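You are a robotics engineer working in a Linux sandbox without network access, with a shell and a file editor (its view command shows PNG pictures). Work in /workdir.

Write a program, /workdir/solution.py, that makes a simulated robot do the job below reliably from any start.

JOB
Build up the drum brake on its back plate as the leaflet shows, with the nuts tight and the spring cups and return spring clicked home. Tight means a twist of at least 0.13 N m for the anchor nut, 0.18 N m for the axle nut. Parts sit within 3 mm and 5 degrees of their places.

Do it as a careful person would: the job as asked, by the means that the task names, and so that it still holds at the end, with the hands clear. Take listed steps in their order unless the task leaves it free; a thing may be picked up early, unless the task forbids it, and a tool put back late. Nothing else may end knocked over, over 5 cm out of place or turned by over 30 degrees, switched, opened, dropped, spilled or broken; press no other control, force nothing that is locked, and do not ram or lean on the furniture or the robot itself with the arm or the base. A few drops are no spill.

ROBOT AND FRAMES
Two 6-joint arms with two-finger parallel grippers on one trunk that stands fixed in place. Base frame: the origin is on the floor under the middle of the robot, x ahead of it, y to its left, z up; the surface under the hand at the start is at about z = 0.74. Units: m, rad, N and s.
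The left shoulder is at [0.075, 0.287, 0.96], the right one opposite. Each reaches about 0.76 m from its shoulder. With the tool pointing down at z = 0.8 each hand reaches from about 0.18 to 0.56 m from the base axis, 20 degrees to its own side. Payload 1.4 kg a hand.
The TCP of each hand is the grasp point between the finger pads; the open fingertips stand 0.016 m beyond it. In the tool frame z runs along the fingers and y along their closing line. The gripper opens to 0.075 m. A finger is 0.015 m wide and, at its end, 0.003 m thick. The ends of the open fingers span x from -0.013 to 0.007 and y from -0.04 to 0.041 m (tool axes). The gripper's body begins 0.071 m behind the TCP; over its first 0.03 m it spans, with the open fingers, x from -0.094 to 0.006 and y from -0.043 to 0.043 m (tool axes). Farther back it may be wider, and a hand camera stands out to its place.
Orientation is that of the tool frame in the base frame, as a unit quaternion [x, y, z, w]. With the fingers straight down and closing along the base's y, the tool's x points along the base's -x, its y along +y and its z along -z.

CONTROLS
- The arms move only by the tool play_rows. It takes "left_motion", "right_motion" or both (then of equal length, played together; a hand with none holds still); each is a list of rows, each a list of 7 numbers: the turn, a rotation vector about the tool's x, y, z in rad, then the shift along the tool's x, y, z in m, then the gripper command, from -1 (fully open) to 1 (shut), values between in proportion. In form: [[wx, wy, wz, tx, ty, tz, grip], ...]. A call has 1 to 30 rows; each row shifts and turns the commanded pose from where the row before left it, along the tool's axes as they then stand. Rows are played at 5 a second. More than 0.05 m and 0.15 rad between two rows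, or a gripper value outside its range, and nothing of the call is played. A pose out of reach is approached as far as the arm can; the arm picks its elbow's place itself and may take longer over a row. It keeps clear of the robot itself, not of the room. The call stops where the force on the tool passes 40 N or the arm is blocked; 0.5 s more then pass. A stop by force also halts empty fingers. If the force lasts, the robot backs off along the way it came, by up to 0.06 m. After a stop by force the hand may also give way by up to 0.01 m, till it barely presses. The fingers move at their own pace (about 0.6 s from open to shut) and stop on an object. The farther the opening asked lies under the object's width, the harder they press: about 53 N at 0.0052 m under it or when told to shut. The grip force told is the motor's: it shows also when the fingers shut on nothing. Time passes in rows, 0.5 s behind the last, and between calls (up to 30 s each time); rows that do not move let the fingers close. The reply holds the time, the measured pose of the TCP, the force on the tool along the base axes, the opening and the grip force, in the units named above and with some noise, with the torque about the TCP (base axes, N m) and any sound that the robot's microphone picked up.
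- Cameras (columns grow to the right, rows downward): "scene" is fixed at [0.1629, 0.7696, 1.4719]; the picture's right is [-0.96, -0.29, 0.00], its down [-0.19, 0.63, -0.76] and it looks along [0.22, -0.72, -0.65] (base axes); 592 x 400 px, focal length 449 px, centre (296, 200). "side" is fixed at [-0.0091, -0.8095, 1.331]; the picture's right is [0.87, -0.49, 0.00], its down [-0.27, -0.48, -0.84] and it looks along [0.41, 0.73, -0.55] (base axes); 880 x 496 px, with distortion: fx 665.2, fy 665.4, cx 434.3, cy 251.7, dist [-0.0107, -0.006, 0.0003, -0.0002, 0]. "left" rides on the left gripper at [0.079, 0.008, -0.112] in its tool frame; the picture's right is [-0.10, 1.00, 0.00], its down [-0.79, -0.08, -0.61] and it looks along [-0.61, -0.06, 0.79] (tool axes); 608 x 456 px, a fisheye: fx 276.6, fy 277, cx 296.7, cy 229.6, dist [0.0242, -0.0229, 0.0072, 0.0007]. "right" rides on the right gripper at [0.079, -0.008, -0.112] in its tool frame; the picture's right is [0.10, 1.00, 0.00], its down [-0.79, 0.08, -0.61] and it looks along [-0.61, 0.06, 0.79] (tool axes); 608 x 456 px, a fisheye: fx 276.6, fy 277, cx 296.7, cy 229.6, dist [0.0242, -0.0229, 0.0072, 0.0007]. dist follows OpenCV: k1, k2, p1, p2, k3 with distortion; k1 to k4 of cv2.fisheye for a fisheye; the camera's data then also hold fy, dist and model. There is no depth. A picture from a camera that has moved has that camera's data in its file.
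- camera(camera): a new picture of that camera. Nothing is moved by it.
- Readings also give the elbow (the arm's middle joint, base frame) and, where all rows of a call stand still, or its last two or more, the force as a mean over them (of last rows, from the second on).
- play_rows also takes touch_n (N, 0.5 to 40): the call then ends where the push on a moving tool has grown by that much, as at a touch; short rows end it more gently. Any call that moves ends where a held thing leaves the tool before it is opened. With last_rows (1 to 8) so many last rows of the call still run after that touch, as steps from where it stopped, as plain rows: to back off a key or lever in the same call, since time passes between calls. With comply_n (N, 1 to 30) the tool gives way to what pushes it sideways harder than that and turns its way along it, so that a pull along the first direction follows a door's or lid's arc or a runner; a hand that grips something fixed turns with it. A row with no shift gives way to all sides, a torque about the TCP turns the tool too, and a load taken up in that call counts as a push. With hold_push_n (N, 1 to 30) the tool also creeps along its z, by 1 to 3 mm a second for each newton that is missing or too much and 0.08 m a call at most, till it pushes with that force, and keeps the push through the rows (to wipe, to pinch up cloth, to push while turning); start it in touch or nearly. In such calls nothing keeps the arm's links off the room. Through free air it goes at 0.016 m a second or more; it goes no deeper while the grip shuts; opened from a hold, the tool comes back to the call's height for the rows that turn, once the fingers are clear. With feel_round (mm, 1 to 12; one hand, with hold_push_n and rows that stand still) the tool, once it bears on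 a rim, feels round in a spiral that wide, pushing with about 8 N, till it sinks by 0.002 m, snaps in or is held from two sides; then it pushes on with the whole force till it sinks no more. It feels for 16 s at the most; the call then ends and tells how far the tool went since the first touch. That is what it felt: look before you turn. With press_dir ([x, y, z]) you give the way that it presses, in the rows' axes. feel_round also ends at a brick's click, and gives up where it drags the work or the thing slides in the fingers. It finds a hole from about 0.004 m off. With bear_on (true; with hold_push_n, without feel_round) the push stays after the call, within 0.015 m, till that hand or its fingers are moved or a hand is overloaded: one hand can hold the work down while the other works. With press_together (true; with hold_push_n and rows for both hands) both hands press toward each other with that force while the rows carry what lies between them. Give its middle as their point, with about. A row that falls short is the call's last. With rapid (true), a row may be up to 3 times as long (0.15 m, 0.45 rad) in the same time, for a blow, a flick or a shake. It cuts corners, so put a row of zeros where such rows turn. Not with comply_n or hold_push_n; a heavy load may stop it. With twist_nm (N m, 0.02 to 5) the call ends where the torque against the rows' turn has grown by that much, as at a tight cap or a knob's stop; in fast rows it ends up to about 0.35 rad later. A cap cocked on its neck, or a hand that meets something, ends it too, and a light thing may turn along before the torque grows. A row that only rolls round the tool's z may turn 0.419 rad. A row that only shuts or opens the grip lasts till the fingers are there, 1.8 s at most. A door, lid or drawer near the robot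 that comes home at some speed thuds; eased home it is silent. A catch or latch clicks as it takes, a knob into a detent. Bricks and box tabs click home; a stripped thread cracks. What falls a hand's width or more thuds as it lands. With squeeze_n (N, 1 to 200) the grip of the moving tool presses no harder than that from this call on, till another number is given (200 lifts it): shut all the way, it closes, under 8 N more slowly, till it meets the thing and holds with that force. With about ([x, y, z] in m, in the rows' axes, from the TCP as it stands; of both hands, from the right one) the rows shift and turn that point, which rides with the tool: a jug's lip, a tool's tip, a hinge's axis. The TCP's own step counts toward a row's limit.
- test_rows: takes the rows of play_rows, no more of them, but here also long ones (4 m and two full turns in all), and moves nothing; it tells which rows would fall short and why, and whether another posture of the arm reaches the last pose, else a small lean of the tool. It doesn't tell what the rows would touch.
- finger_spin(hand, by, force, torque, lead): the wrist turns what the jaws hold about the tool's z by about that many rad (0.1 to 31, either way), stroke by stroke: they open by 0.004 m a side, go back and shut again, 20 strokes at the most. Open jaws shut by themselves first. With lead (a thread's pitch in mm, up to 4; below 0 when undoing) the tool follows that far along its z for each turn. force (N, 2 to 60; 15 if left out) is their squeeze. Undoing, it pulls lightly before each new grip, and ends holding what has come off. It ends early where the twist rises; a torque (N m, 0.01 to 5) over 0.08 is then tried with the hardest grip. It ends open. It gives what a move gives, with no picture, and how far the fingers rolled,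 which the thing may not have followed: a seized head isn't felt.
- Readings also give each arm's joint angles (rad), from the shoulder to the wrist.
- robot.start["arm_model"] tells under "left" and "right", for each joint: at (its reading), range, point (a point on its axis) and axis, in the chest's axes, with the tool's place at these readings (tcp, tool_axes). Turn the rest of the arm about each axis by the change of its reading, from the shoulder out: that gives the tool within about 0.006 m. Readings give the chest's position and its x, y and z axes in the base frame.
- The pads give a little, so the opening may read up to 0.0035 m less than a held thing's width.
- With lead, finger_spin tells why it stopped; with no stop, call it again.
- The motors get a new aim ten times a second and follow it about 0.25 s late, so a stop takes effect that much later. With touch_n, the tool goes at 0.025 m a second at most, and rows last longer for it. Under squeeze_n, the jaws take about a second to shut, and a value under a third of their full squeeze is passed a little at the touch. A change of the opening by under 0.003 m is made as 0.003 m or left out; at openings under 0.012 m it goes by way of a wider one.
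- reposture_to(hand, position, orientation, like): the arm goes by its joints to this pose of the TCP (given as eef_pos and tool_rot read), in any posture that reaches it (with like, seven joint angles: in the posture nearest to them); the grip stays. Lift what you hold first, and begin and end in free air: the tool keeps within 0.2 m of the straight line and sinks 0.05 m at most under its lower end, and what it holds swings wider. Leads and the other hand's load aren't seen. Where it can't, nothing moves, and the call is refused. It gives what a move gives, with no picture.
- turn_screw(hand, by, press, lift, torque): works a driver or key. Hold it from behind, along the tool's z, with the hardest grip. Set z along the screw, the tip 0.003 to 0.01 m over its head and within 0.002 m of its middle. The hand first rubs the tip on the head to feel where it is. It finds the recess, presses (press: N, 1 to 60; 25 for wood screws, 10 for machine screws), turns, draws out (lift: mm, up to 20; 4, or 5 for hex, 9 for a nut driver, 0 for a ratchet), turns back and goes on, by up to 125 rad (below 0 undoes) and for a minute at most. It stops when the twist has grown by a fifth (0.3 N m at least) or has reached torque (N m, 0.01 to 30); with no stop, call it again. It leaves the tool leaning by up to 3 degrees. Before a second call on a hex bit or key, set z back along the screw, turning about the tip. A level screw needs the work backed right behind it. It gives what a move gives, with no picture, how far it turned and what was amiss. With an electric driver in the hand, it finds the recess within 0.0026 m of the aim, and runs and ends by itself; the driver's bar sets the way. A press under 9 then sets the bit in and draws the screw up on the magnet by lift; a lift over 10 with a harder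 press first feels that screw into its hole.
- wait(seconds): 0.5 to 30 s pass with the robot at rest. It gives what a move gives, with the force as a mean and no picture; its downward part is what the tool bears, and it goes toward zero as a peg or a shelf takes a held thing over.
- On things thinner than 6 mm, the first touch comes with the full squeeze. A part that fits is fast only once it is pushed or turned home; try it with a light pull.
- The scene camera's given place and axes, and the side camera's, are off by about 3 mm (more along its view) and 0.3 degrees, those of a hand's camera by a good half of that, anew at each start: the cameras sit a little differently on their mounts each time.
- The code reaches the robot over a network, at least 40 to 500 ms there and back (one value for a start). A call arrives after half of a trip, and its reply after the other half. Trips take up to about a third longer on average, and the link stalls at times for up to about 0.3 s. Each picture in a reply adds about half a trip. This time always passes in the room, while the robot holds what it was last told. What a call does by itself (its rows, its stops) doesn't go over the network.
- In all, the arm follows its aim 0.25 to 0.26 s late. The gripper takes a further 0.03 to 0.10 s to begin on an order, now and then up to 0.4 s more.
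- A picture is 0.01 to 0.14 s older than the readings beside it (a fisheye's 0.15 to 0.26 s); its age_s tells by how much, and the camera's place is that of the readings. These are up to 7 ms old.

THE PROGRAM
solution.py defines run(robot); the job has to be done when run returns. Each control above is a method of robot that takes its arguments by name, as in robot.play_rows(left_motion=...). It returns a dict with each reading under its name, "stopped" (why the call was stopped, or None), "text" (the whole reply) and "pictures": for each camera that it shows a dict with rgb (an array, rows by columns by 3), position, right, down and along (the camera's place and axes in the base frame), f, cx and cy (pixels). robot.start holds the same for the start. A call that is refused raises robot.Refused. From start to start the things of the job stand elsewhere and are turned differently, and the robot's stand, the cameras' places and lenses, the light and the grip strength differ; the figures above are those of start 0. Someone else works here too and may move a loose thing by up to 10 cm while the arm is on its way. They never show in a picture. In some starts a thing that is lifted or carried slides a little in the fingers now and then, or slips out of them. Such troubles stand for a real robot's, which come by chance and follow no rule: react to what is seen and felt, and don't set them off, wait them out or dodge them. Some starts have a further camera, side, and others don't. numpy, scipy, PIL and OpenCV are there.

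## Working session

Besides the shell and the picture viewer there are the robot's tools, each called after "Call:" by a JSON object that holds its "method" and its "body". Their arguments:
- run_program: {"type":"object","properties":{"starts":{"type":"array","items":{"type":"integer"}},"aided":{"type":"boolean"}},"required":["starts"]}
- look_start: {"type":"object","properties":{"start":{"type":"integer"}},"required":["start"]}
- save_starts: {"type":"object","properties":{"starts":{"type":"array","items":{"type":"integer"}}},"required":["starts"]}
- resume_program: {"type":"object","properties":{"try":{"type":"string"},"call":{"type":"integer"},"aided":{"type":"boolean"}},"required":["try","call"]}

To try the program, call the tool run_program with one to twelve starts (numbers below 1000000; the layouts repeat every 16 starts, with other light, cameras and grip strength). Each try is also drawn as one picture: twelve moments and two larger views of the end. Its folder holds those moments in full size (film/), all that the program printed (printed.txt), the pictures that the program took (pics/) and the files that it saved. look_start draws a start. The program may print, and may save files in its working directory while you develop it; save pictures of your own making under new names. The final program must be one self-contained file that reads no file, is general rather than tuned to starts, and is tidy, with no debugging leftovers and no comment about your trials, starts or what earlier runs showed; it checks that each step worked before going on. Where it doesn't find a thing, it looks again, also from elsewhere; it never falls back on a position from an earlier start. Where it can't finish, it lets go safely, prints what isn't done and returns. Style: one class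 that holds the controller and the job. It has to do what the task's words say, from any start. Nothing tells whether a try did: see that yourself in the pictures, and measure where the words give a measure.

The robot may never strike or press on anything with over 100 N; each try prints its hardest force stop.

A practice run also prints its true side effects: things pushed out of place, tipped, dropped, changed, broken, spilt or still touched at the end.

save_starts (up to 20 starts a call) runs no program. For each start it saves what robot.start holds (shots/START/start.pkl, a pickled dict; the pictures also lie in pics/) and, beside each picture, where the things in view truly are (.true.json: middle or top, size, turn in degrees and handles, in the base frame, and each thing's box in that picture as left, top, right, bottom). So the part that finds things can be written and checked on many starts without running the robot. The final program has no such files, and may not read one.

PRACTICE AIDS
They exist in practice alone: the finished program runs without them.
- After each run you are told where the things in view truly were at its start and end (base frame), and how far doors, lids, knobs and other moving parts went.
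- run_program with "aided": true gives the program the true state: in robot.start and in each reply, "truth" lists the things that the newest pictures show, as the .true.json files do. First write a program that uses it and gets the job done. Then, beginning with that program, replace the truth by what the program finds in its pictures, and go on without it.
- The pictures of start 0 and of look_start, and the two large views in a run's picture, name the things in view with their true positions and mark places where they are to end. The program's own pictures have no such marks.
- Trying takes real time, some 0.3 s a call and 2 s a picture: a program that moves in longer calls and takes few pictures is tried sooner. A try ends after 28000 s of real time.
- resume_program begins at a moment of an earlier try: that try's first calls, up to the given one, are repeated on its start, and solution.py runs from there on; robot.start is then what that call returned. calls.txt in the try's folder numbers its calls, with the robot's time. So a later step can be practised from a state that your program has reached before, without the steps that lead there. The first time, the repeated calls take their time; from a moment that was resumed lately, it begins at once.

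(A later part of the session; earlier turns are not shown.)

```bash
cd /workdir; cat src/60_find*
```

```text
    # ------------------------------------------------------------------ finding the parts

    def body(self, kind, pose):
        return Record(kind=kind, shape=self.shapes[kind], pose=pose, score=0.0, seen=False, odds={})

    def middle(self, body):
        return self.carry(body.pose, body.shape.centre)

    def lowest(self, body):
        return (self.carry(body.pose, body.shape.balls[:, :3])[:, 2] - body.shape.balls[:, 3]).min()

    def laid(self, kind, turn, spot, floor):
        """A part with that turn and its middle over a spot, standing on a level floor."""
        body = self.body(kind, self.frame(turn=turn))
        body.pose[:3, 3] = np.r_[spot[:2] - self.middle(body)[:2], floor - self.lowest(body)]
        return body

    def rest_turns(self, kind, step, tilts=None):
        """The turns in which a part may lie, a step of yaw (degrees) apart."""
        traits, turns = KINDS[kind], []
        for tilt in [tilt for tilt in tilts or traits.rests if tilt <= 90 or not traits.reversible]:
            span = (180 if traits.reversible and tilt == 90 else 360) if tilt % 180 else 360 / (traits.order or 360)
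            turns += [self.spin(2, yaw * DEG) @ self.spin(1, tilt * DEG) for yaw in np.arange(0, span - 0.1, step)]
        return turns

    def clearest(self, views, body, count):
        """The views that show most of a body, and largest."""
        points, others = self.carry(body.pose, body.shape.balls[::len(body.shape.balls) // 16, :3]), self.obstacles(body)
        ranked = []
        for view in views:
            sight = view.pose[:3, 3] - self.middle(body)
            if np.linalg.norm(sight) < 0.55:
                seen = self.sample(view.free, self.project(view, points), cv2.INTER_NEAREST) > 0
                seen[seen] = ~self.hidden(others, points[seen] + UP * 2 * MM, view.pose[:3, 3]) if seen.any() else []
                if seen.mean() > 0.4:
                    ranked.append((seen.mean() ** 2 * sight[2] / np.linalg.norm(sight) ** 3, view))
        return [view for _, view in sorted(ranked, key=lambda entry: -entry[0])[:count]]

    def refine(self, body, views, shift, rise, tilt, yaw, reaches, others=()):
        """Fits a body's pose to views, within the given spreads."""
        found = self.fit([body], views, self.frame(self.middle(body)), np.array([shift, shift, rise, tilt, tilt, yaw]), reaches, others)
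        body.pose, body.score, body.amount = found.move @ body.pose, found.score, found.amount
        return body

    def edge_maps(self, views):
        """The edges of the views laid on level planes, 10 mm apart, as maps of edge direction."""
        x0, x1, y0, y1 = WORK_AREA
        size = round((x1 - x0) / MAP_CELL), round((y1 - y0) / MAP_CELL)
        maps, cover = np.zeros((7, *size, 2), np.float32), np.full(size, 0.2, np.float32)
        coarse = np.stack(np.meshgrid(np.linspace(x0, x1, 70), np.linspace(y0, y1, 130), [self.table_height()], indexing="ij"), -1)[:, :, 0]
        for view in views:
            eye, field = view.pose[:3, 3], self.edge_fields(view).direction
            view.fields = None
            rows, columns = np.nonzero(np.hypot(field[..., 0], field[..., 1]) > 0.3)
            strength = field[rows, columns, 0] + 1j * field[rows, columns, 1]
            pixels, normal = np.c_[columns, rows].astype(float), np.angle(strength) / 2
            rays, next_rays = (self.sight_lines(view, at) for at in (pixels, pixels + np.c_[np.sin(normal), -np.cos(normal)]))
            steep = rays[:, 2] < -0.5
            slopes, next_slopes = (ray[steep, :2] / -ray[steep, 2:] for ray in (rays, next_rays))
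            step = (next_slopes - slopes) @ [1, 1j]
            votes = np.abs(strength[steep]) * step ** 2 / np.abs(step) * rays[steep, 2] ** 4
            for level, layer in enumerate(maps):
                drop = eye[2] - self.table_height() - level * 10 * MM
                cells = np.round((eye[:2] + slopes * drop - [x0, y0]) / MAP_CELL).astype(int)
                inside = np.all((cells >= 0) & (cells < size), axis=1)
                np.add.at(layer, tuple(cells[inside].T), np.c_[votes.real, votes.imag][inside] * drop / MAP_CELL)
            cosine = (eye - coarse)[..., 2] / np.linalg.norm(eye - coarse, axis=-1)
            seen = self.sample(view.free, self.project(view, coarse), cv2.INTER_NEAREST) * (cosine > 0.5) * cosine ** 4
            cover += cv2.resize(seen, size[::-1])
        return [np.clip(cv2.GaussianBlur(layer, (0, 0), 1.3) / cover[..., None], -0.5, 0.5) for layer in maps]

    def sweep(self, maps, bodies, count, allowed=None):
        """Slides each of the bodies over the edge maps; gives those that match best, moved to their places."""
        x0, _, y0, _ = WORK_AREA
        best, which = np.full(maps[0].shape[:2], -1.0, np.float32), np.zeros(maps[0].shape[:2], int)
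        for number, body in enumerate(bodies):
            middle = self.middle(body)
            points, directions, _ = self.contour(body, middle + UP * 50)
            shown = ~self.hidden([body], points, middle + UP * 50) & (np.abs(directions[:, 2]) < 0.5)
            votes = (directions[:, :2] @ [1, 1j]) ** 2 / shown.sum()
            cells = np.round((points - middle)[:, :2] / MAP_CELL).astype(int)
            levels = np.clip(np.round((points[:, 2] - self.table_height()) / (10 * MM)), 0, 6).astype(int)
            half, total = np.abs(cells).max(0), 0
            for level in np.flatnonzero(np.bincount(levels[shown]) > 0.15 * shown.sum()):
                kernel, chosen = np.zeros((*(2 * half + 1), 2), np.float32), shown & (levels == level)
                np.add.at(kernel, tuple((cells[chosen] + half).T), np.c_[votes.real, votes.imag][chosen])
                total = total + cv2.matchTemplate(np.pad(maps[level], [half[[0, 0]], half[[1, 1]], (0, 0)]), kernel, cv2.TM_CCORR)
            which[total > best] = number
            best = np.maximum(best, total)
        peaks = np.argwhere(best >= cv2.dilate(best, np.ones((9, 9))))
        peaks = [peak for peak in peaks[np.argsort(-best[tuple(peaks.T)])] if allowed is None or allowed(peak * MAP_CELL + [x0, y0])]
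        found = []
        for peak in peaks[:count]:
            body = bodies[which[tuple(peak)]]
            found.append(self.body(body.kind, self.frame((*(peak * MAP_CELL + [x0, y0] - self.middle(body)[:2]), 0)) @ body.pose))
        return found

    def find_boards(self, views, maps):
        """Places the two boards, and has the arms' models agree with them."""
        self.boards = []
        for side, kind in zip(SIDES, ("left board", "right board")):
            trials = [self.laid(kind, (0, 0, yaw * DEG), np.zeros(2), self.table_height()) for yaw in np.arange(-12, 12.1, 1.5)]
            trials = self.sweep(maps, trials, 3, lambda spot: 0.2 < side * (spot[1] - self.plate.pose[1, 3]) < 0.4)
            for trial in trials:
                self.refine(trial, self.clearest(views, trial, 5), 5 * MM, 0.01 * MM, 0, 0.02, (4, 3, 2, 1.2))
            self.boards.append(max(trials, key=lambda trial: trial.score - 3 * abs((trial.pose - self.plate.pose)[0, 3])))
            self.note("board", self.boards[-1].score, self.twist(self.inverse(self.plate.pose) @ self.boards[-1].pose) * 1000)  #dev
            self.forget_fields(views)
        for _ in range(2):
            sightings = [self.sight_plate(view, 4, boards=self.boards) for view in views]
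            self.sightings = [sighting for sighting in sightings if sighting]
            self.forget_fields(views)
            self.calibrate_arms(self.sightings, False)
            for view in views:
                self.repose(view)
            for board in self.boards:
                self.refine(board, self.clearest(views, board, 7), 5 * MM, 0.01 * MM, 0, 0.02, (2, 1.2))
                self.forget_fields(views)
                self.note("board", board.score, self.twist(self.inverse(self.plate.pose) @ board.pose) * 1000)  #dev
        self.anchor(views)

    def anchor(self, views):
        """Corrects the views' poses by the plate and the boards in them."""
        for view in views:
            sighting = self.sight_plate(view, boards=self.boards)
            view.pose, view.fields = self.plate.pose @ sighting.camera if sighting else view.pose, None

    @staticmethod
    def forget_fields(views):
        for view in views:
            view.fields = None

    def find_large(self, kind, views, maps):
        """Fits of a large part at the likeliest places for it, best first."""
        fits = []
        for floor in {"link": (1.2,), "camshaft": (0, 1)}.get(kind, (0.7,)):
            trials = [self.laid(kind, turn, np.zeros(2), self.table_height() + floor * BOARD_HEIGHT) for turn in self.rest_turns(kind, 5)]
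            for body in self.sweep(maps, trials, 5, self.open_ground):
                chosen = self.clearest(views, body, 4)
                if chosen:
                    for reaches in ((7, 5, 3), (3, 2, 1.2, 0.8)):
                        self.refine(body, chosen, 8 * MM, 10 * MM, 0.08, 0.08, reaches, self.obstacles())
                    fits.append(body)
                    self.note("large", kind, self.middle(body), body.score)  #dev
                self.forget_fields(views)
        return sorted(fits, key=lambda body: -body.score)

    def open_ground(self, spot):
        """Whether a spot lies clear of the plate's stand and the leaflet."""
        point = np.r_[spot[:2], self.table_height() + 0.01]
        return np.linalg.norm(point - self.plate.pose[:3, 3]) > 0.11 and self.distance([self.surroundings], point[None])[0] > 5 * MM

    def red_streaks(self, views):
        """The long red streaks in the views, the clearest first: view, place and bearing."""
        streaks = []
        for view in views:
            red, green, blue = np.moveaxis(cv2.GaussianBlur(view.rgb, (0, 0), 0.8) + 4.0, -1, 0)
            mask = ((red > 1.7 * np.maximum(green, blue)) & (red > 40) & (view.free > 0)).astype(np.uint8)
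            mask = cv2.morphologyEx(cv2.morphologyEx(mask, cv2.MORPH_CLOSE, np.ones((3, 3))), cv2.MORPH_OPEN, np.ones((6, 6)))
            _, labels, stats, _ = cv2.connectedComponentsWithStats(mask)
            for label in 1 + np.flatnonzero(stats[1:, cv2.CC_STAT_AREA] > 150):
                rays, eye = self.sight_lines(view, np.argwhere(labels == label)[:, ::-1]), view.pose[:3, 3]
                height = self.table_height() + 0.015
                for _ in range(2):
                    points = eye + rays * (height - eye[2]) / np.minimum(rays[:, 2:], -0.1)
                    height = self.floor_under(points.mean(0)[None], [self.plate, *self.boards, *self.mounted])[0] + 8 * MM
                axes = np.linalg.eigh(np.cov(points[:, :2].T))[1].T[::-1]
                low, high = np.percentile(points[:, :2] @ axes.T, (1, 99), axis=0)
                if 0.04 < (high - low)[0] < 0.17 and (high - low)[1] < 0.035 and rays[:, 2].mean() < -0.5:
                    spot = np.r_[(low + high) / 2 @ axes, points[0, 2]]
                    whole = np.exp(-((high - low)[0] / 0.015 - 5.5) ** 2) + 0.3
                    streaks.append((-rays[:, 2].mean() * whole / np.linalg.norm(spot - eye), view, spot, np.arctan2(*axes[0, ::-1])))
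        return [streak[1:] for streak in sorted(streaks, key=lambda streak: -streak[0])]

    def find_return_spring(self, views):
        """The return spring fitted to the clearest red streak, in the roll that two views bear out best; as a list."""
        for view, spot, bearing in self.red_streaks(views)[:2]:
            body = self.body("return spring", self.frame(spot, self.spin(2, bearing + np.pi / 2)))
            close_up = self.close_up_of(view, body, 0.02, self.obstacles())
            self.slide(close_up, body, 0.03)
            if self.align(close_up, body, (0.01, 0.01, 0.02, 0.05, 0.05, 0.1), blurs=(6, 4, 3, 2)) > 0.7:
                chosen = [view] + self.clearest([other for other in views if other is not view], body, 1)
                fits = [self.fit_apart(self.body(body.kind, body.pose @ self.frame(turn=Y * roll)), chosen, 0, 0.01, 0.012)
                        for roll in np.arange(0, 360, 24) * DEG]
                self.note("spring", np.array([fit.score for fit in fits]) * 100 - 50)  #dev
                return [self.rested(self.fit_apart(max(fits, key=lambda fit: fit.score), chosen, 0.1, 0.01, 0.012))]
        return []

    def rested(self, body):
        """Pitches and lowers the return spring a little, so that it lies on the table, a board or the blocks on it."""
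        points, middle, options = self.carry(body.pose, body.shape.balls[:, :3]), self.middle(body), []
        along = body.pose[:3, 1] * [1, 1, 0] / np.linalg.norm(body.pose[:2, 1])
        pitches = np.arange(-12, 12.1, 0.5) * DEG
        for stands in (0, 0.02):
            gaps = points[:, 2] - body.shape.balls[:, 3] - self.floor_under(points, self.boards, stands)
            drops = (gaps + np.outer(pitches, (points - middle) @ along)).min(1)
            options.append((abs(drops.max()) + 0.03 * abs(pitches[drops.argmax()]), drops.max(), pitches[drops.argmax()]))
        change, drop, pitch = min(options)
        if change < 0.01:
            body.pose = self.frame(middle - UP * drop, np.cross(along, UP) * pitch) @ self.frame(-middle) @ body.pose
        return body

    def snap(self, body, view, span, ways=(X, Y, 0.4 * Z)):
        """Shifts a body within a span, along the ways by their length, to where it matches a view best; gives how well."""
        edges, middle = self.visible_edges(view, [body]), self.middle(body)
        if edges.weights.sum() < 8:
            return 0.0
        match, shift = self.best_shifts(view, edges, span * view.lens.fx / np.linalg.norm(middle - view.pose[:3, 3]))[0]
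        slopes = (self.project(view, middle + np.multiply(ways, MM)) - self.project(view, middle)).T / MM
        body.pose[:3, 3] += np.linalg.pinv(slopes, 0.2) @ shift @ np.array(ways)
        return match / (edges.weights.sum() + 10)

    def colour_near(self, view, spot):
        rings = np.vstack([self.arc(radius) for radius in (2.5, 5, 7.5)]) * MM
        red, green, blue = self.sample(view.rgb, self.project(view, spot + np.c_[rings, np.zeros(len(rings))])).T + 4.0
        shares = {"red": np.mean(red > 1.65 * np.maximum(green, blue)), "blue": np.mean(blue > 1.45 * red),
                  "brass": np.mean((blue < 0.42 * red) & (green > 0.6 * red)), "grey": 0.2}
        return max(shares, key=shares.get)

    def blobs(self, views, known):
        """Places where something small, and not yet known, stands out from its ground; the plainest first."""
        x0, x1, y0, y1 = WORK_AREA
        grid = np.stack(np.meshgrid(np.arange(x0, x1, MAP_CELL), np.arange(y0, y1, MAP_CELL), [0.0], indexing="ij"), -1)[:, :, 0]
        grid[..., 2] = self.floor_under(grid, [self.plate, *self.boards, *self.mounted]) + 7 * MM
        total, cover = np.zeros(grid.shape[:2]), np.zeros(grid.shape[:2])
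        for view in views:
            eye = view.pose[:3, 3]
            cosine = (eye - grid)[..., 2] / np.linalg.norm(eye - grid, axis=-1)
            seen = cosine > 0.62
            pixels = self.project(view, grid[seen])
            size = int(0.024 * view.lens.fx / (eye[2] - self.table_height())) * 2 + 1
            red, green, blue = np.moveaxis(np.log(cv2.GaussianBlur(view.rgb, (0, 0), 0.8) + 10.0), -1, 0)
            tint, light = (np.clip(image, 0, 255).astype(np.uint8) for image in ((blue - red) * 80 + 160, green * 70 - 150))
            odd = np.maximum(np.abs(tint - cv2.medianBlur(tint, size).astype(np.float32)) - 5,
                             0.6 * (light - cv2.medianBlur(light, size).astype(np.float32)) - 10)
            weight = np.zeros(seen.shape)
            weight[seen] = self.sample(view.free & (1 - self.silhouettes(view, known)), pixels, cv2.INTER_NEAREST)
            weight *= cosine ** 5 / (eye[2] - self.table_height()) ** 2
            total[seen] += weight[seen] * self.sample(np.clip(odd / 20, 0, 1), pixels)
            cover += weight
        odd = cv2.GaussianBlur(total / (cover + 0.5), (0, 0), 2.2)
        odd -= cv2.GaussianBlur(odd, (0, 0), 5) * 0.7
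        self.odd = odd  #dev
        peaks = (odd >= cv2.dilate(odd, np.ones((7, 7)))) & (odd > BLOB_FLOOR)
        peaks[peaks] = self.distance([self.surroundings], grid[peaks]) > 5 * MM
        order = np.argsort(-odd[peaks])
        return list(zip(odd[peaks][order], grid[peaks][order]))

    def floor_under(self, points, bodies, stands=0.0):
        """The height of the table, or of the bodies' broad level faces and their stands up to a height, under each point."""
        floor = np.full(points.shape[:-1], self.table_height())
        for body in bodies:
            for prism in body.shape.prisms:
                if prism.radius > 0.06 and prism.high - prism.low < 0.013 or prism.high < stands:
                    over = self.outline_distance(prism, self.carry(self.inverse(body.pose), points * [1, 1, 0] + UP * body.pose[2, 3])) < 0
                    floor[over] = np.maximum(floor[over], body.pose[2, 3] + prism.high)
        return floor

    def silhouettes(self, view, bodies):
        """A mask of the bodies in a view, with a thin margin, but without the broad faces that things may lie on."""
        mask = np.zeros_like(view.free)
        for body in bodies:
            loose = any(body is other for other in self.loose)
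            patches = [] if body.shape.prisms else [ball[:3] + ball[3] * np.vstack([np.eye(3), -np.eye(3)]) for ball in body.shape.balls]
            for prism in body.shape.prisms:
                if loose or prism.radius < 0.06:
                    low, high = (np.c_[prism.loops[0], np.full(len(prism.loops[0]), level)] for level in (prism.low, prism.high))
                    patches += [high, *np.stack([low, high, np.roll(high, 1, 0), np.roll(low, 1, 0)], 1)]
            if patches:
                pixels = self.project(view, self.carry(body.pose, np.vstack(patches))).round().astype(np.int32)
                for patch in np.split(pixels, np.cumsum([len(patch) for patch in patches])[:-1]):
                    cv2.fillPoly(mask, [patch if body.shape.prisms else cv2.convexHull(patch)], 1)
        return cv2.dilate(mask, np.ones((5, 5)))

    def guesses(self, view, spot, kinds, by_stain, tilts=None):
        """For the likeliest kinds and ways of lying, the best match near a spot in one view, by stain or by edges."""
        close_ups = {colour: self.close_up(view, spot, colour, 0.05, self.obstacles()) for colour in {KINDS[kind].colour for kind in kinds}}
        trials, best = [], {}
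        for kind in kinds:
            span = max(0.01, 0.4 * (self.shapes[kind].high - self.shapes[kind].low).max())
            for turn in self.rest_turns(kind, 30 if tilts else 20, tilts):
                body = self.grounded(self.laid(kind, turn, spot, 0))
                body.pose[:3, 3] += self.along_sight(view, spot, self.middle(body)[2]) - self.middle(body)
                match = self.slide(close_ups[KINDS[kind].colour], body, span) - 0.55 if by_stain else self.snap(body, view, span)
                trials.append((match, (kind, round(turn[2, 2], 1)), body))
        for match, manner, body in sorted(trials, key=lambda trial: -trial[0]):
            if match > 0:
                best.setdefault(manner, body)
        for body in best.values():
            body.pose[:3, 3] += self.along_sight(view, self.middle(body), self.middle(self.grounded(body))[2]) - self.middle(body)
        return list(best.values())[:6]

    @staticmethod
    def along_sight(view, point, height):
        sight = point - view.pose[:3, 3]
        return point + sight * (height - point[2]) / sight[2]

    def find_small(self, views, spot, kinds):
        """Rival fits of small parts near a spot, best first."""
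        chosen = self.clearest(views, self.laid("cup", np.eye(3), spot, spot[2] - 7 * MM), 2)
        if not chosen:
            return []
        colour = self.colour_near(chosen[0], spot)
        on_wood = spot[2] < self.plate.pose[2, 3]
        rivals = self.guesses(chosen[0], spot, [kind for kind in kinds if KINDS[kind].colour == colour], on_wood or colour != "grey")
        return sorted((self.fit_apart(body, chosen, 0, 2 * MM, 8 * MM) for body in rivals), key=lambda body: -body.score)
```

```bash
cd /workdir; cat src/70_plan* 
```

```text
    # ------------------------------------------------------------------ planning grips

    def strain(self, hand, poses, opening, bodies, load=None):
        """How near each tool pose comes to the joints' limits and to other things; infinite where it can't be taken."""
        joints = self.solve(hand, poses)
        slack = (self.slack(joints) - 0.04) / 0.25
        strain, reached = np.full(len(poses), np.inf), slack > 0
        if reached.any():
            room, fingers = self.gaps(hand, joints[reached], opening, bodies, load, 0.014, alone=True)
            shares = np.array([slack[reached], room[:, fingers].min(1) / 0.005, (room[:, ~fingers].min(1) - 0.0015) / 0.01])
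            lean = self.tilt(poses[reached])
            total = (np.maximum(1 - shares, 0) ** 2).sum(0) + 0.5 * (lean - 10 * DEG) ** 2 + 0.04 * joints[reached, 5] ** 2
            total += 2 * poses[reached, 2, 1] ** 2
            strain[reached] = np.where(shares.min(0) > 0, total, np.inf)
        return strain

    def pinch_poses(self, part, point, direction, width, along):
        """The tool poses that pinch a part at a point, closing nearly level, at every tilt."""
        point, direction = self.carry(part.pose, np.multiply(point, MM)), part.pose[:3, :3] @ direction
        if along:
            closings = [direction] if abs(direction[2]) < 0.3 else []
        elif abs(direction[2]) > 0.99:
            closings = self.spin(2, np.arange(0, np.pi, 15 * DEG))[:, :, 0]
        else:
            level = np.cross(direction, UP) / np.linalg.norm(direction[:2])
            leans = np.arange(-36, 37, 12) * DEG if part.kind == "return spring" else [0]
            closings = [level * np.cos(lean) + np.cross(direction, level) * np.sin(lean) for lean in leans]
        turns = [np.zeros((0, 3, 3))]
        for closing in (*closings, *np.negative(closings)):
            down = (closing * closing[2] - UP) / np.linalg.norm(closing[:2])
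            turns.append(np.c_[np.cross(closing, down), closing, down] @ self.spin(1, -TILTS))
        turns = np.concatenate(turns)
        poses = self.frames(point - turns @ PAD, turns)
        floor = self.floor_under(point[None], [self.plate, *self.boards])[0]
        poses[:, 2, 3] += np.clip(floor + 1.5 * MM - self.tip_height(poses), 0, 5 * MM)
        fingers = self.finger_balls((width + 3) * MM)
        centres = fingers[:, :3] @ np.swapaxes(turns, 1, 2) + poses[:, None, :3, 3]
        return poses[(self.distance([part], centres, 0.015) - fingers[:, 3]).min(1, initial=1) > 0]

    def tip_height(self, poses):
        """How high the lowest point of the fingers is."""
        tips = self.finger_balls(0)[:20]
        return (poses[:, 2, :3] @ tips[:, :3].T - tips[:, 3]).min(1) + poses[:, 2, 3]

    def pinch_strains(self, hand, poses, width, bodies):
        """For each pose, the least strain with which the fingers close on a width, and the opening that goes with it."""
        spares = np.array([18, 12, 7]) * MM
        strains = np.tile(self.strain(hand, poses, width, bodies), (3, 1))
        strains[:, self.slack(self.solve(hand, self.frame(UP * 0.03) @ poses)) < 0.02] = np.inf
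        free = np.isfinite(strains[0])
        for row, spare, toll in zip(strains, spares, (0, 0.25, 0.8)):
            row[free] = np.maximum(row[free], self.strain(hand, poses[free], width + spare, bodies)) + toll
        return strains.min(0), width + spares[strains.argmin(0)]

    def headroom(self, part, point, flat):
        """How high the fingertips may stay and still grip a part: under its top, or under the axis of one that could roll out."""
        if part.kind == "return spring" or abs(part.pose[2, 2]) < 0.7 and not flat:
            return self.carry(part.pose, np.multiply(point, MM))[2] - 3.5 * MM
        return self.carry(part.pose, part.shape.balls[:, :3])[:, 2].max() - 4 * MM

    def picks(self, part, nudges=NUDGES[:1]):
        """The ways in which either hand can take a part, the easiest first; ways already tried count as harder."""
        picks, others = [], self.obstacles(part)
        for (point, direction, width, along), hand in product(PINCHES[part.kind], self.hands):
            plain, best = self.pinch_poses(part, point, direction, width, along), {}
            room = np.maximum(self.headroom(part, point, along and direction[2]) - self.tip_height(plain), 0.1 * MM) / MM
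            for ahead, up in nudges:
                tolls = (ahead / 6) ** 2 + 0.05 * up + 1.2 * (up / room) ** 2
                worth = [k for k in np.flatnonzero(up <= room) if k not in best or best[k].strain > tolls[k] + 0.9]
                poses = plain[worth]
                poses[:, :3, 3] += (np.cross(poses[:, :3, 1], UP) * ahead + UP * up) * MM
                for k, pose, strain, opening in zip(worth, poses, *self.pinch_strains(hand, poses, width * MM, others)):
                    if strain + tolls[k] < (best[k].strain if k in best else np.inf):
                        best[k] = Record(hand=hand, pose=pose, grip=self.inverse(pose) @ part.pose, width=width * MM,
                                         opening=opening, strain=strain + tolls[k])
            picks += best.values()
        for pick, pose in product(picks, self.spent):
            pick.strain += np.exp(-(((pose - pick.pose) * [1, 1, 1, 15]) ** 2).sum() / 0.3)
        return sorted(picks, key=lambda pick: pick.strain)

    def likenesses(self, kind):
        """The moves of a part onto itself."""
        traits = KINDS[kind]
        order = 24 if traits.order in (0, 6) else traits.order
        moves = self.frames(np.zeros(3), self.spin(2, np.arange(order) * 2 * np.pi / order))
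        flip = self.frame(2 * self.shapes[kind].centre[2] * UP, (np.pi, 0, 0))
        return np.concatenate([moves, moves @ flip]) if traits.reversible else moves

    def best_mount(self, hand, grip, width, place, bodies):
        """The easiest way to bring a held part to its place: strain, the part's pose, and the height at which to let go."""
        seats = place.pose @ self.likenesses(place.kind)
        poses = seats @ self.inverse(grip)
        usable = self.slack(self.solve(hand, self.frame(UP * (place.levels[0] + 0.012)) @ poses)) > 0.02
        best = np.inf, None, 0.0
        for drop in place.drops if usable.any() else ():
            toll = (drop - place.drops[0]) * 60
            if toll < best[0]:
                strains = self.strain(hand, self.frame(UP * drop) @ poses[usable], width + 4 * MM, bodies) + toll
                best = min(best, (strains.min(), seats[usable][strains.argmin()], drop), key=lambda entry: entry[0])
        return best

    def direct_pick(self, part, picks, place, least):
        """The pick from which a part goes straight to its place with the least strain, if there is one under that."""
        best, tried, bodies = None, {}, self.obstacles(part)
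        for pick in picks:
            if pick.strain < least:
                alike = pick.grip[:3, 2] if KINDS[part.kind].order in (0, 6) else pick.grip[:3, :3].ravel()
                key = (pick.hand.name, pick.width, *np.round(alike, 2), *np.round(pick.grip[:3, 3], 3))
                if key not in tried:
                    tried[key] = self.best_mount(pick.hand, pick.grip, pick.width, place, bodies)[0]
                if pick.strain + tried[key] < least:
                    best, least = pick, pick.strain + tried[key]
        self.least = least  #dev
        return best

    def berths(self, part, turn, bodies):
        """The poses, of a part so turned and then at any yaw, in which it has room and level ground to itself."""
        x, y = np.meshgrid(np.arange(-0.15, 0.141, 0.02), np.arange(-0.38, 0.381, 0.02))
        spots = self.carry(self.plate.pose, np.c_[x.ravel(), y.ravel(), np.zeros(x.size)])
        spots[:, 2] = self.floor_under(spots, [self.plate, *self.boards])
        spots = spots[(spots[:, 2] < self.plate.pose[2, 3] - 0.02) & (self.distance(bodies, spots + UP * 11 * MM) > 9 * MM)]
        laid = self.laid(part.kind, turn, np.zeros(2), 0)
        outline = self.carry(laid.pose, laid.shape.balls[::len(laid.shape.balls) // 40, :3]) * [1, 1, 0]
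        if "shoe" not in part.kind:
            outline = np.vstack([outline, np.c_[self.arc(22)[::9] * MM, np.zeros(13)]])
        moves = self.frames(spots[:, None], self.spin(2, np.arange(0, 360, 15) * DEG)).reshape(-1, 4, 4)
        points = outline @ np.swapaxes(moves[:, :3, :3], 1, 2) + moves[:, None, :3, 3]
        level = np.abs(self.floor_under(points, [self.plate, *self.boards]) - points[..., 2]).max(1) < 2 * MM
        roomy = self.distance(bodies, points[level] + UP * 11 * MM, 0.01).min(1, initial=1) > 9 * MM
        return moves[level][roomy] @ laid.pose

    def resting(self, kind, turn):
        """The tilt into which a part drops from a turn on level ground, and the angle that it drops through."""
        traits = KINDS[kind]
        tilt = np.arccos(np.clip(abs(turn[2, 2]) if traits.reversible else turn[2, 2], -1, 1)) / DEG
        rest = min(traits.rests, key=lambda rest: abs(rest - tilt))
        askew = np.arcsin(min(abs(turn[2, 1]), 1)) / DEG if traits.order in (1, 2) else 0
        return rest, max(abs(rest - tilt) * (3 if kind == "camshaft" and rest == 0 else 1), askew)

    def set_downs(self, part, picks, place):
        """Ways to pick a part and put it down nearer upright, or handier for mounting; the most promising first."""
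        bodies, options, order = self.obstacles(part), {}, KINDS[part.kind].order
        for pick in picks:
            for tilt in TILTS if abs(pick.pose[2, 1]) < 0.1 else ():
                rest, fall = self.resting(part.kind, self.tool_turn(0, tilt) @ pick.grip[:3, :3])
                cost = pick.strain + (fall / 12) ** 2 + max(abs(tilt - 5 * DEG) / DEG - 35, 0) / 8
                if fall < 24:
                    options.setdefault((rest, pick.hand.name), []).append((cost, pick, tilt))
        nearest = min(self.hands, key=lambda hand: np.linalg.norm(hand.shoulder - place.pose[:3, 3]))
        for (rest, _), entries in sorted(options.items(), key=lambda item: item[0][0] + min(entry[0] for entry in item[1])):
            for _, pick, tilt in sorted(entries, key=lambda entry: entry[0])[:3]:
                seats = self.berths(part, self.tool_turn(0, tilt) @ pick.grip[:3, :3], bodies)
                poses = seats @ self.inverse(pick.grip)
                strains = self.strain(pick.hand, self.frame(UP * 2 * MM) @ poses, pick.width + 10 * MM, bodies)
                strains += np.abs(np.linalg.norm(poses[:, :2, 3] - nearest.shoulder[:2], axis=1) - 0.36) * 6
                if order in (1, 2) and rest == 0:
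                    strains -= 0.5 * np.cos(order * (self.heading(seats) - self.heading(place.pose)))
                for _ in range(3):
                    if np.isfinite(strains).any():
                        index = strains.argmin()
                        yield pick, seats[index], self.settled(self.body(part.kind, seats[index]), rest)
                        strains[np.abs((poses - poses[index]) * [1, 1, 1, 6]).max((1, 2)) < 0.4] = np.inf

    def settled(self, part, rest):
        """A part after it has dropped into a rest tilt."""
        axis = part.pose[:3, 2] * (np.sign(part.pose[2, 2] + 1e-9) if KINDS[part.kind].reversible else 1)
        hinge = np.cross(UP, axis) / (np.linalg.norm(axis[:2]) + 1e-9)
        turn = self.frame(turn=hinge * (rest * DEG - np.arccos(np.clip(axis[2], -1, 1))))[:3, :3] @ part.pose[:3, :3]
        return self.laid(part.kind, turn, self.middle(part), self.lowest(part))

    def hangings(self, part, picks):
        """Ways to lay the return spring across its two blocks, where it rolls upright by itself."""
        hung = self.body(part.kind, self.boards[0].pose @ self.frame(np.add(SPRING_BLOCKS, (0, 0, RING_WIRE - RING_RISE)) * MM))
        rolls = np.arange(-120, 121, 10) * DEG
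        rises = (RING_RISE * (1 - np.cos(rolls) + np.abs(np.sin(rolls)))) * MM
        seats = hung.pose @ self.frames(np.c_[-RING_RISE * MM * np.sin(rolls), 0 * rolls, rises], self.spin(1, rolls))
        seats = np.concatenate([seats, seats @ self.frame(turn=(0, 0, np.pi))])
        options = []
        for pick in picks[:60]:
            strains = self.strain(pick.hand, seats @ self.inverse(pick.grip), pick.width + 10 * MM, self.obstacles(part))
            strains += pick.strain + np.tile(rolls, 2) ** 2
            options.append((strains.min(), pick, seats[strains.argmin()]))
        for strain, pick, seat in sorted(options, key=lambda option: option[0])[:1]:
            if np.isfinite(strain):
                yield pick, seat, hung

    def plan(self, part, picks, place, detours, bearable):
        """The first pick on a way to mount a part, and where to put it down in between (None: nowhere)."""
        pick = self.direct_pick(part, picks, place, bearable)
        if pick or not detours:
            return pick, None
        moves = self.set_downs(part, picks, place)
        if part.kind == "return spring":
            moves = chain(self.hangings(part, picks), (move for move in moves if move[2].pose[2, 2] < 0.9))
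        loose = self.loose
        for pick, seat, result in islice(moves, 12 // detours):
            self.loose = [body for body in loose if body is not part]
            onward = self.plan(result, self.picks(result), place, detours - 1, bearable - 0.6)[0]
            self.loose = loose
            if onward:
                return pick, seat
        return None, None

    def best_plan(self, part, place):
        """A plan for a part that is easy on the arm, or else any that there is."""
        picks = self.picks(part, NUDGES)
        plans = (self.plan(part, picks, place, *terms) for terms in ((1, 2.6), (1, np.inf), (2, np.inf)))
        return next((plan for plan in plans if plan[0]), (None, None))
```

```bash
cd /workdir; cat src/80_handle*
```

```text
    # ------------------------------------------------------------------ taking and leaving parts

    def line(self, hand, pose, step=4 * MM):
        """Rows of true joint angles along a straight way from where the tool is to a pose."""
        start = self.tool_pose(hand)
        turn = self.twist(self.inverse(start) @ pose)[3:]
        count = int(max(np.linalg.norm((pose - start)[:3, 3]) / step, np.linalg.norm(turn) / 0.06)) + 1
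        shares = np.linspace(0, 1, count + 1)[1:, None]
        return self.solve(hand, self.frames(start[:3, 3] + shares * (pose - start)[:3, 3],
                                            start[:3, :3] @ Rotation.from_rotvec(shares * turn).as_matrix()))

    def rise(self, hand, height):
        """Lifts the hand straight up, at first slowly."""
        rows = self.spaced(hand, self.raised(hand, self.tool_pose(hand), height), 0.08)
        self.glide((hand, np.vstack([rows[:4], rows[4::3], rows[-1:]])))

    def shut(self, hand, width, squeeze=200):
        """Closes the fingers gently on something of that width; tells whether they hold it."""
        if hand.opening > width + 8 * MM:
            self.set_opening(hand, width + 4 * MM)
        self.set_opening(hand, 0, squeeze_n=squeeze)
        self.note("shut", hand.name, width / MM, hand.width / MM, self.reply[hand.name + "_finger_force"])  #dev
        return -4 * MM < hand.width - width < 2 * MM

    def resight(self, part, view):
        """Corrects a loose part's pose by a picture from just above; tells whether it still lies there."""
        fit = self.home_in(part, view, 0.01, 1.3 * MM, 0.005, self.obstacles(part))
        self.note("resight", part.kind, fit.score, (fit.pose - part.pose)[:3, 3] / MM)  #dev
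        self.last_fit = fit  #dev
        there = fit.score > 0.15 and np.linalg.norm(self.middle(fit) - self.middle(part)) < 0.012
        part.pose = fit.pose if there else part.pose
        return there

    def take(self, part, pick):
        """Looks at a part once more, grips it and lifts it; tells whether the hand has it."""
        hand, part.seen = pick.hand, False
        again = any(np.linalg.norm((pose - pick.pose)[:3, 3]) < 0.015 for pose in self.spent)
        self.spent.append(pick.pose)
        self.park(self.other(hand))
        self.tag = "take " + part.kind  #dev
        self.open_to(hand, pick.opening)
        self.travel(hand, self.frame(UP * 0.026) @ pick.pose)
        view = self.look(hand)
        if not self.resight(part, view) and not again and self.clearest([view], part, 1):
            return False
        pose = part.pose @ self.inverse(pick.grip)
        self.settle(hand, pose, 2 * MM, self.led(hand, self.line(hand, pose)))
        if self.shut(hand, pick.width):
            self.loose = [other for other in self.loose if other is not part]
            hand.held, hand.hold, hand.grip = part, hand.width, pick.grip.copy()
            hand.grip[[0, 2], 3] = (self.inverse(self.tool_pose(hand)) @ part.pose)[[0, 2], 3]
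            hand.grasp = hand.grip
        else:
            self.set_opening(hand, pick.opening)
        self.rise(hand, 0.04)
        return self.holding(hand)

    def holding(self, hand):
        """Whether the hand still has its part; one that is gone is listed where it may have fallen."""
        if hand.held and hand.width < hand.hold - 3.5 * MM:
            self.note("LOST", hand.held.kind, hand.width / MM)  #dev
            self.list_loose(self.grounded(self.body(hand.held.kind, self.tool_pose(hand) @ hand.grip)))
            hand.held = None
        return hand.held is not None

    def list_loose(self, part):
        part.seen, part.odds = False, {part.kind: 1.0}
        self.loose.append(part)

    def sight_held(self, hand, view):
        """Fits the held part's place in the fingers to a view; it may have slid or swung between the pads."""
        tool, others = view.pose @ self.inverse(hand.mount), self.obstacles()[:1]
        pivot, fits = tool @ self.frame(PAD), []
        spread = np.array([2 * MM, 0.5 * MM, 2 * MM, 0.7 * DEG, 1.5 * DEG, 0.7 * DEG])
        for swing in (None, 0, -7, 7, -15, 15):
            body = self.body(hand.held.kind, pivot @ self.frame(turn=Y * (swing or 0) * DEG) @ self.frame(-PAD) @ hand.grasp)
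            if swing is not None:
                self.snap(body, view, 0.008, tool[:3, [0, 2]].T * [[0.8], [1]])
            found = self.fit([body], [view], pivot, spread, (4, 3, 2, 1.2, 0.8), others)
            fits.append((found.score - (0 if swing is None else 0.05 + 0.003 * abs(swing)), found, self.inverse(tool) @ body.pose))
        merit, found, start = max(fits, key=lambda entry: entry[0])
        self.note("held", hand.held.kind, np.array([f[0] for f in fits]), np.r_[found.state[:3] / MM, found.state[3:] / DEG])  #dev
        if merit > 0.15:
            hand.grasp, hand.grip = start, self.inverse(tool) @ found.move @ tool @ start

    def locate(self, hand):
        """Takes a picture and makes the arm's model agree with the plate in it; follows the plate if it has slid."""
        view = self.look(hand)
        held = [self.body(hand.held.kind, self.tool_pose(hand) @ hand.grip)] if hand.held else []
        sighting = self.sight_plate(view, 6, held) or self.sight_plate(view, 40, held, least=0.25)
        if sighting:
            self.repose(view)
            x, y, _, _, _, yaw = self.twist(self.inverse(self.plate.pose) @ view.pose @ self.inverse(sighting.camera))
            self.note("located", sighting.score, np.array([x / MM, y / MM, yaw / DEG]))  #dev
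            if np.hypot(x, y) > 6 * MM or abs(yaw) > 1.8 * DEG:
                self.note("PLATE MOVED")  #dev
                move = self.plate.pose @ self.frame((x, y, 0), UP * yaw) @ self.inverse(self.plate.pose)
                for body in (self.plate, self.site, *self.mounted):
                    body.pose = move @ body.pose
            view.pose = self.plate.pose @ sighting.camera
            hand.local = hand.local + self.solve(hand, view.pose @ self.inverse(hand.mount)) - self.true_joints(hand)
        return view

    def let_go(self, hand):
        """Opens the fingers as wide as there is room for, and draws the hand up."""
        joints, others = self.true_joints(hand)[None], self.obstacles()
        rooms = {}
        for spare in np.array([16, 12, 8, 5]) * MM:
            room, fingers = self.gaps(hand, joints + self.solve(hand, self.frame(UP * 2 * MM) @ self.tool_pose(hand)) - joints[0],
                                      hand.width + spare, others, limit=0.003, alone=True)
            rooms[spare] = room[0, fingers].min() + 0.1 * spare
        self.set_opening(hand, hand.width + max(rooms, key=rooms.get))
        hand.held = None
        self.rise(hand, 0.045)

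    def set_down(self, hand, pose):
        """Stands the held part on what is under a pose and lists it as loose again."""
        kind = hand.held.kind
        place = Record(kind=kind, pose=pose, foot=self.shapes[kind].centre)
        self.tag = "set down " + kind  #dev
        self.travel(hand, self.over(hand, place, UP * 0.015))
        if self.holding(hand):
            self.sight_held(hand, self.look(hand))
            self.settle(hand, self.over(hand, place, UP * 5 * MM))
            self.work(hand, [self.pushing(hand, place, UP * z * MM, push=-UP * (z < 0)) for z in (4, 3, 2, 1, 0, -1, -1.5, -1.5, -1.5)])
            self.relax(hand)
        if self.holding(hand):
            self.let_go(hand)
            part = self.body(kind, pose)
            self.list_loose(self.settled(part, self.resting(kind, pose[:3, :3])[0]))

    def put_aside(self, hand):
        """Sets down what the hand holds: where there is room, or else where it was taken."""
        part = hand.held
        pick = Record(hand=hand, pose=self.frame(turn=DOWN), grip=hand.grip, width=hand.width, strain=0)
        self.set_down(hand, next((seat for _, seat, _ in self.set_downs(part, [pick], self.site)), part.pose))

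    # ------------------------------------------------------------------ fitting parts by feel

    def over(self, hand, place, shift, turn=(0, 0, 0)):
        """The tool's pose with the held part shifted from its place, and turned about its foot."""
        foot = self.carry(place.pose, place.foot)
        return self.frame(foot + shift, turn) @ self.frame(-foot) @ place.pose @ self.inverse(hand.grip)

    def offset(self, hand, place):
        """How far the held part's foot is from its place."""
        return self.carry(self.tool_pose(hand) @ hand.grip, place.foot) - self.carry(place.pose, place.foot)

    def pushing(self, hand, place, shift, turn=(0, 0, 0), push=(0, 0, 0)):
        """The command at which the part, shifted and turned from its place, pushes with a force at its foot."""
        joints = self.aim_for(hand, self.solve(hand, self.over(hand, place, shift, turn)))
        return joints + self.strain_for(hand, joints, self.carry(hand.grip, place.foot), np.asarray(push, float))

    def work(self, hand, rows, dither=1.15, **options):
        """Plays commands in touch with the work, with a dither that keeps the joints from sticking."""
        return self.play((hand, self.shaken(np.array(rows), dither, dither)), **options)

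    def relax(self, hand):
        """Takes the push off the hand, where it is."""
        self.play((hand, np.linspace(hand.command, hand.joints, 4)[1:]))

    def line_up(self, hand, place):
        """Brings the held part just over its place, by sight; tells whether the hand still has it."""
        self.travel(hand, self.over(hand, place, UP * (place.levels[0] + 0.012)))
        for last in (False, True):
            if self.holding(hand):
                self.sight_held(hand, self.locate(hand))
                self.note("offset", (self.offset(hand, place) - UP * place.levels[0]) / MM)  #dev
                if not last:
                    self.settle(hand, self.over(hand, place, UP * (place.levels[0] + 6 * MM)))
        return self.holding(hand)

    def sweeps(self, hand, place, level):
        """The ways in which there is room and reach to sweep the leaning part onto its place, the best first."""
        if not place.lean:
            return []
        ahead = self.over(hand, place, UP * level)[:3, 0] * [-1, -1, 0] * np.sign(place.lean)
        ahead /= np.linalg.norm(ahead)
        ways = place.ways or [ahead, -ahead, np.cross(UP, ahead), np.cross(ahead, UP)]
        poses = [self.over(hand, place, UP * level - way * 4 * MM, np.cross(way, UP) * place.lean) for way in ways]
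        strains = self.strain(hand, np.array(poses), hand.width, self.obstacles()) + 0.15 * np.arange(len(ways))
        return [ways[index] for index in np.argsort(strains)[:np.isfinite(strains).sum()]]

    def peck(self, hand, place, mouth):
        """Sets the part straight down on a pin's top or a hole's mouth, whose chamfer may lead it in."""
        self.settle(hand, self.over(hand, place, mouth + UP * 4 * MM), 1.6 * MM)
        self.work(hand, [self.pushing(hand, place, mouth + UP * z * MM) for z in range(3, -5, -1)]
                  + [self.pushing(hand, place, mouth - UP * 4 * MM, push=-UP * force) for force in (1, 2, 3, 3, 3, 3, 3, 3)], 1.3)
        self.note("pecked", (self.offset(hand, place) - mouth) / MM)  #dev

    def thread(self, hand, place, mouth, way):
        """Leans the part, sweeps it along a way over a pin's top or a hole's mouth until it catches, and rights it."""
        turn, start = np.cross(way, UP) * place.lean, mouth - way * 4 * MM
        self.settle(hand, self.over(hand, place, start + UP * 5 * MM, turn), 3 * MM)
        self.work(hand, [self.pushing(hand, place, start + UP * z * MM, turn) for z in (4, 3, 2, 1, 0, -1, -2, -2)]
                  + [self.pushing(hand, place, start - UP * 2 * MM, turn, -UP * 3)] * 4, 1.3)
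        self.note("touched", (self.offset(hand, place) - mouth) / MM, way)  #dev
        shares = np.minimum(np.linspace(0, 1.3, 14), 1)
        self.work(hand, [self.pushing(hand, place, start + (mouth - start) * share - UP * 3 * MM, turn, way * 3 * share - UP * 4)
                         for share in shares]
                  + [self.pushing(hand, place, mouth - UP * (3 + 3 * share) * MM, turn * (1 - share), way * (3 - 3 * share ** 3) - UP * 4)
                     for share in shares], 1.1)
        self.note("swept", (self.offset(hand, place) - mouth) / MM)  #dev

    def lower(self, hand, place, height):
        """Lets the part down along its pin to a height over its place."""
        here = self.offset(hand, place)
        heights = np.r_[np.arange(here[2], height, -2.5 * MM)[1:], np.full(5, height)]
        self.work(hand, [self.pushing(hand, place, np.r_[here[:2], z], push=-UP * 2) for z in heights], 1.3)
        self.note("lowered", self.offset(hand, place) / MM, height / MM)  #dev

    def wiggle(self, hand, place, push):
        """Pushes the part to all four sides; gives the middle of where it went and how far apart that was."""
        here, ends = self.offset(hand, place), []
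        ahead = self.tool_pose(hand)[:3, 1] * [1, 1, 0]
        for way in (np.cross(ahead, UP), np.cross(UP, ahead), ahead, -ahead):
            self.work(hand, [self.pushing(hand, place, here, push=way * 2.5 * share - UP * push) for share in (0.3, 0.7, 1, 1, 1, 1)], 1.0)
            ends.append(self.offset(hand, place))
        centre, apart = np.mean(ends, axis=0), max(np.linalg.norm((ends[0] - ends[1])[:2]), np.linalg.norm((ends[2] - ends[3])[:2]))
        self.work(hand, [self.pushing(hand, place, centre, push=-UP * push)] * 4)
        self.note("wiggled", centre / MM, apart / MM, *(np.array(ends) - centre) / MM)  #dev
        return centre, apart

    def stir(self, hand, place, height, push=4):
        """Presses the part down while it is moved round and twisted a little, so that it drops into its seat."""
        here = np.r_[self.offset(hand, place)[:2], height]
        steps = np.arange(56)
        size = np.minimum(np.minimum(steps + 1, steps[::-1]) / 8, 1)
        self.work(hand, [self.pushing(hand, place, here, UP * 3.5 * DEG * share * np.sin(step * 0.27),
                                      np.array([np.cos(step * 0.65), np.sin(step * 0.65), 0]) * 2.5 * share - UP * push)
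                         for step, share in zip(steps, size)], 1.0)
        self.note("stirred", self.offset(hand, place) / MM)  #dev

    def draw_up(self, hand, place, height):
        """Draws the part back up along its pin."""
        here = self.offset(hand, place)
        self.work(hand, [self.pushing(hand, place, np.r_[here[:2], z]) for z in np.r_[np.arange(here[2], height, 2.5 * MM), height]], 1.3)

    def caught(self, hand, place, level, floor):
        """Lets the part down from a level and feels whether a pin guides it; a clip is then pressed home."""
        if place.kind in CLIPS:
            here = self.offset(hand, place)
            return self.snapped or here[2] < level - MM and np.linalg.norm(here[:2]) < 6 * MM and self.click_home(hand, place)
        probe = max(floor, level - 12 * MM)
        self.lower(hand, place, probe)
        here = self.offset(hand, place)
        if not self.holding(hand) or here[2] > max(probe + 3.5 * MM, (probe + level) / 2) or np.linalg.norm(here[:2]) > 11 * MM:
            return False
        centre, apart = self.wiggle(hand, place, 1.5)
        return apart < 8 * MM + place.play and np.linalg.norm(centre[:2]) < 9 * MM

    def engage(self, hand, place, level, floor):
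        """Gets the part onto a pin or step that it meets at a level, and down to a floor; tells whether it is on."""
        ways = self.sweeps(hand, place, level)
        for attempt, (ahead, aside, leaning) in enumerate(TRIES):
            across = self.tool_pose(hand)[:3, 1] * [1, 1, 0]
            slip = (np.cross(across, UP) * ahead + across * aside) * (level == place.levels[0])
            if leaning and ways:
                self.thread(hand, place, UP * level + slip * 4 * MM, ways[attempt % len(ways)])
            else:
                self.peck(hand, place, UP * level + slip * 2.2 * MM)
            if self.holding(hand) and self.caught(hand, place, level, floor):
                if floor < level - 12 * MM:
                    self.lower(hand, place, floor)
                return self.holding(hand)
            if self.holding(hand):
                self.draw_up(hand, place, level + 8 * MM)
            if not self.holding(hand):
                return False
            self.sight_held(hand, self.locate(hand))
        return False

    def put_on(self, hand, place):
        """Puts the held part onto its place, short of letting go; tells whether it is on."""
        self.tag = "mount " + place.kind  #dev
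        self.snapped = False
        self.sight_held(hand, self.look(hand))
        _, seat, drop = self.best_mount(hand, hand.grip, hand.width, place, self.obstacles())
        if seat is None:
            _, seat, drop = self.best_mount(hand, hand.grasp, hand.width, place, self.obstacles())
        if seat is None:
            return False
        if seat[2, 2] < 0:
            flip = self.likenesses(place.kind)[len(self.likenesses(place.kind)) // 2]
            seat, hand.grip, hand.grasp = seat @ flip, hand.grip @ flip, hand.grasp @ flip
        place.pose = seat
        floors = [level + 6 * MM for level in place.levels[1:]] + [drop]
        return self.line_up(hand, place) and all(self.engage(hand, place, *stage) for stage in zip(place.levels, floors))
```

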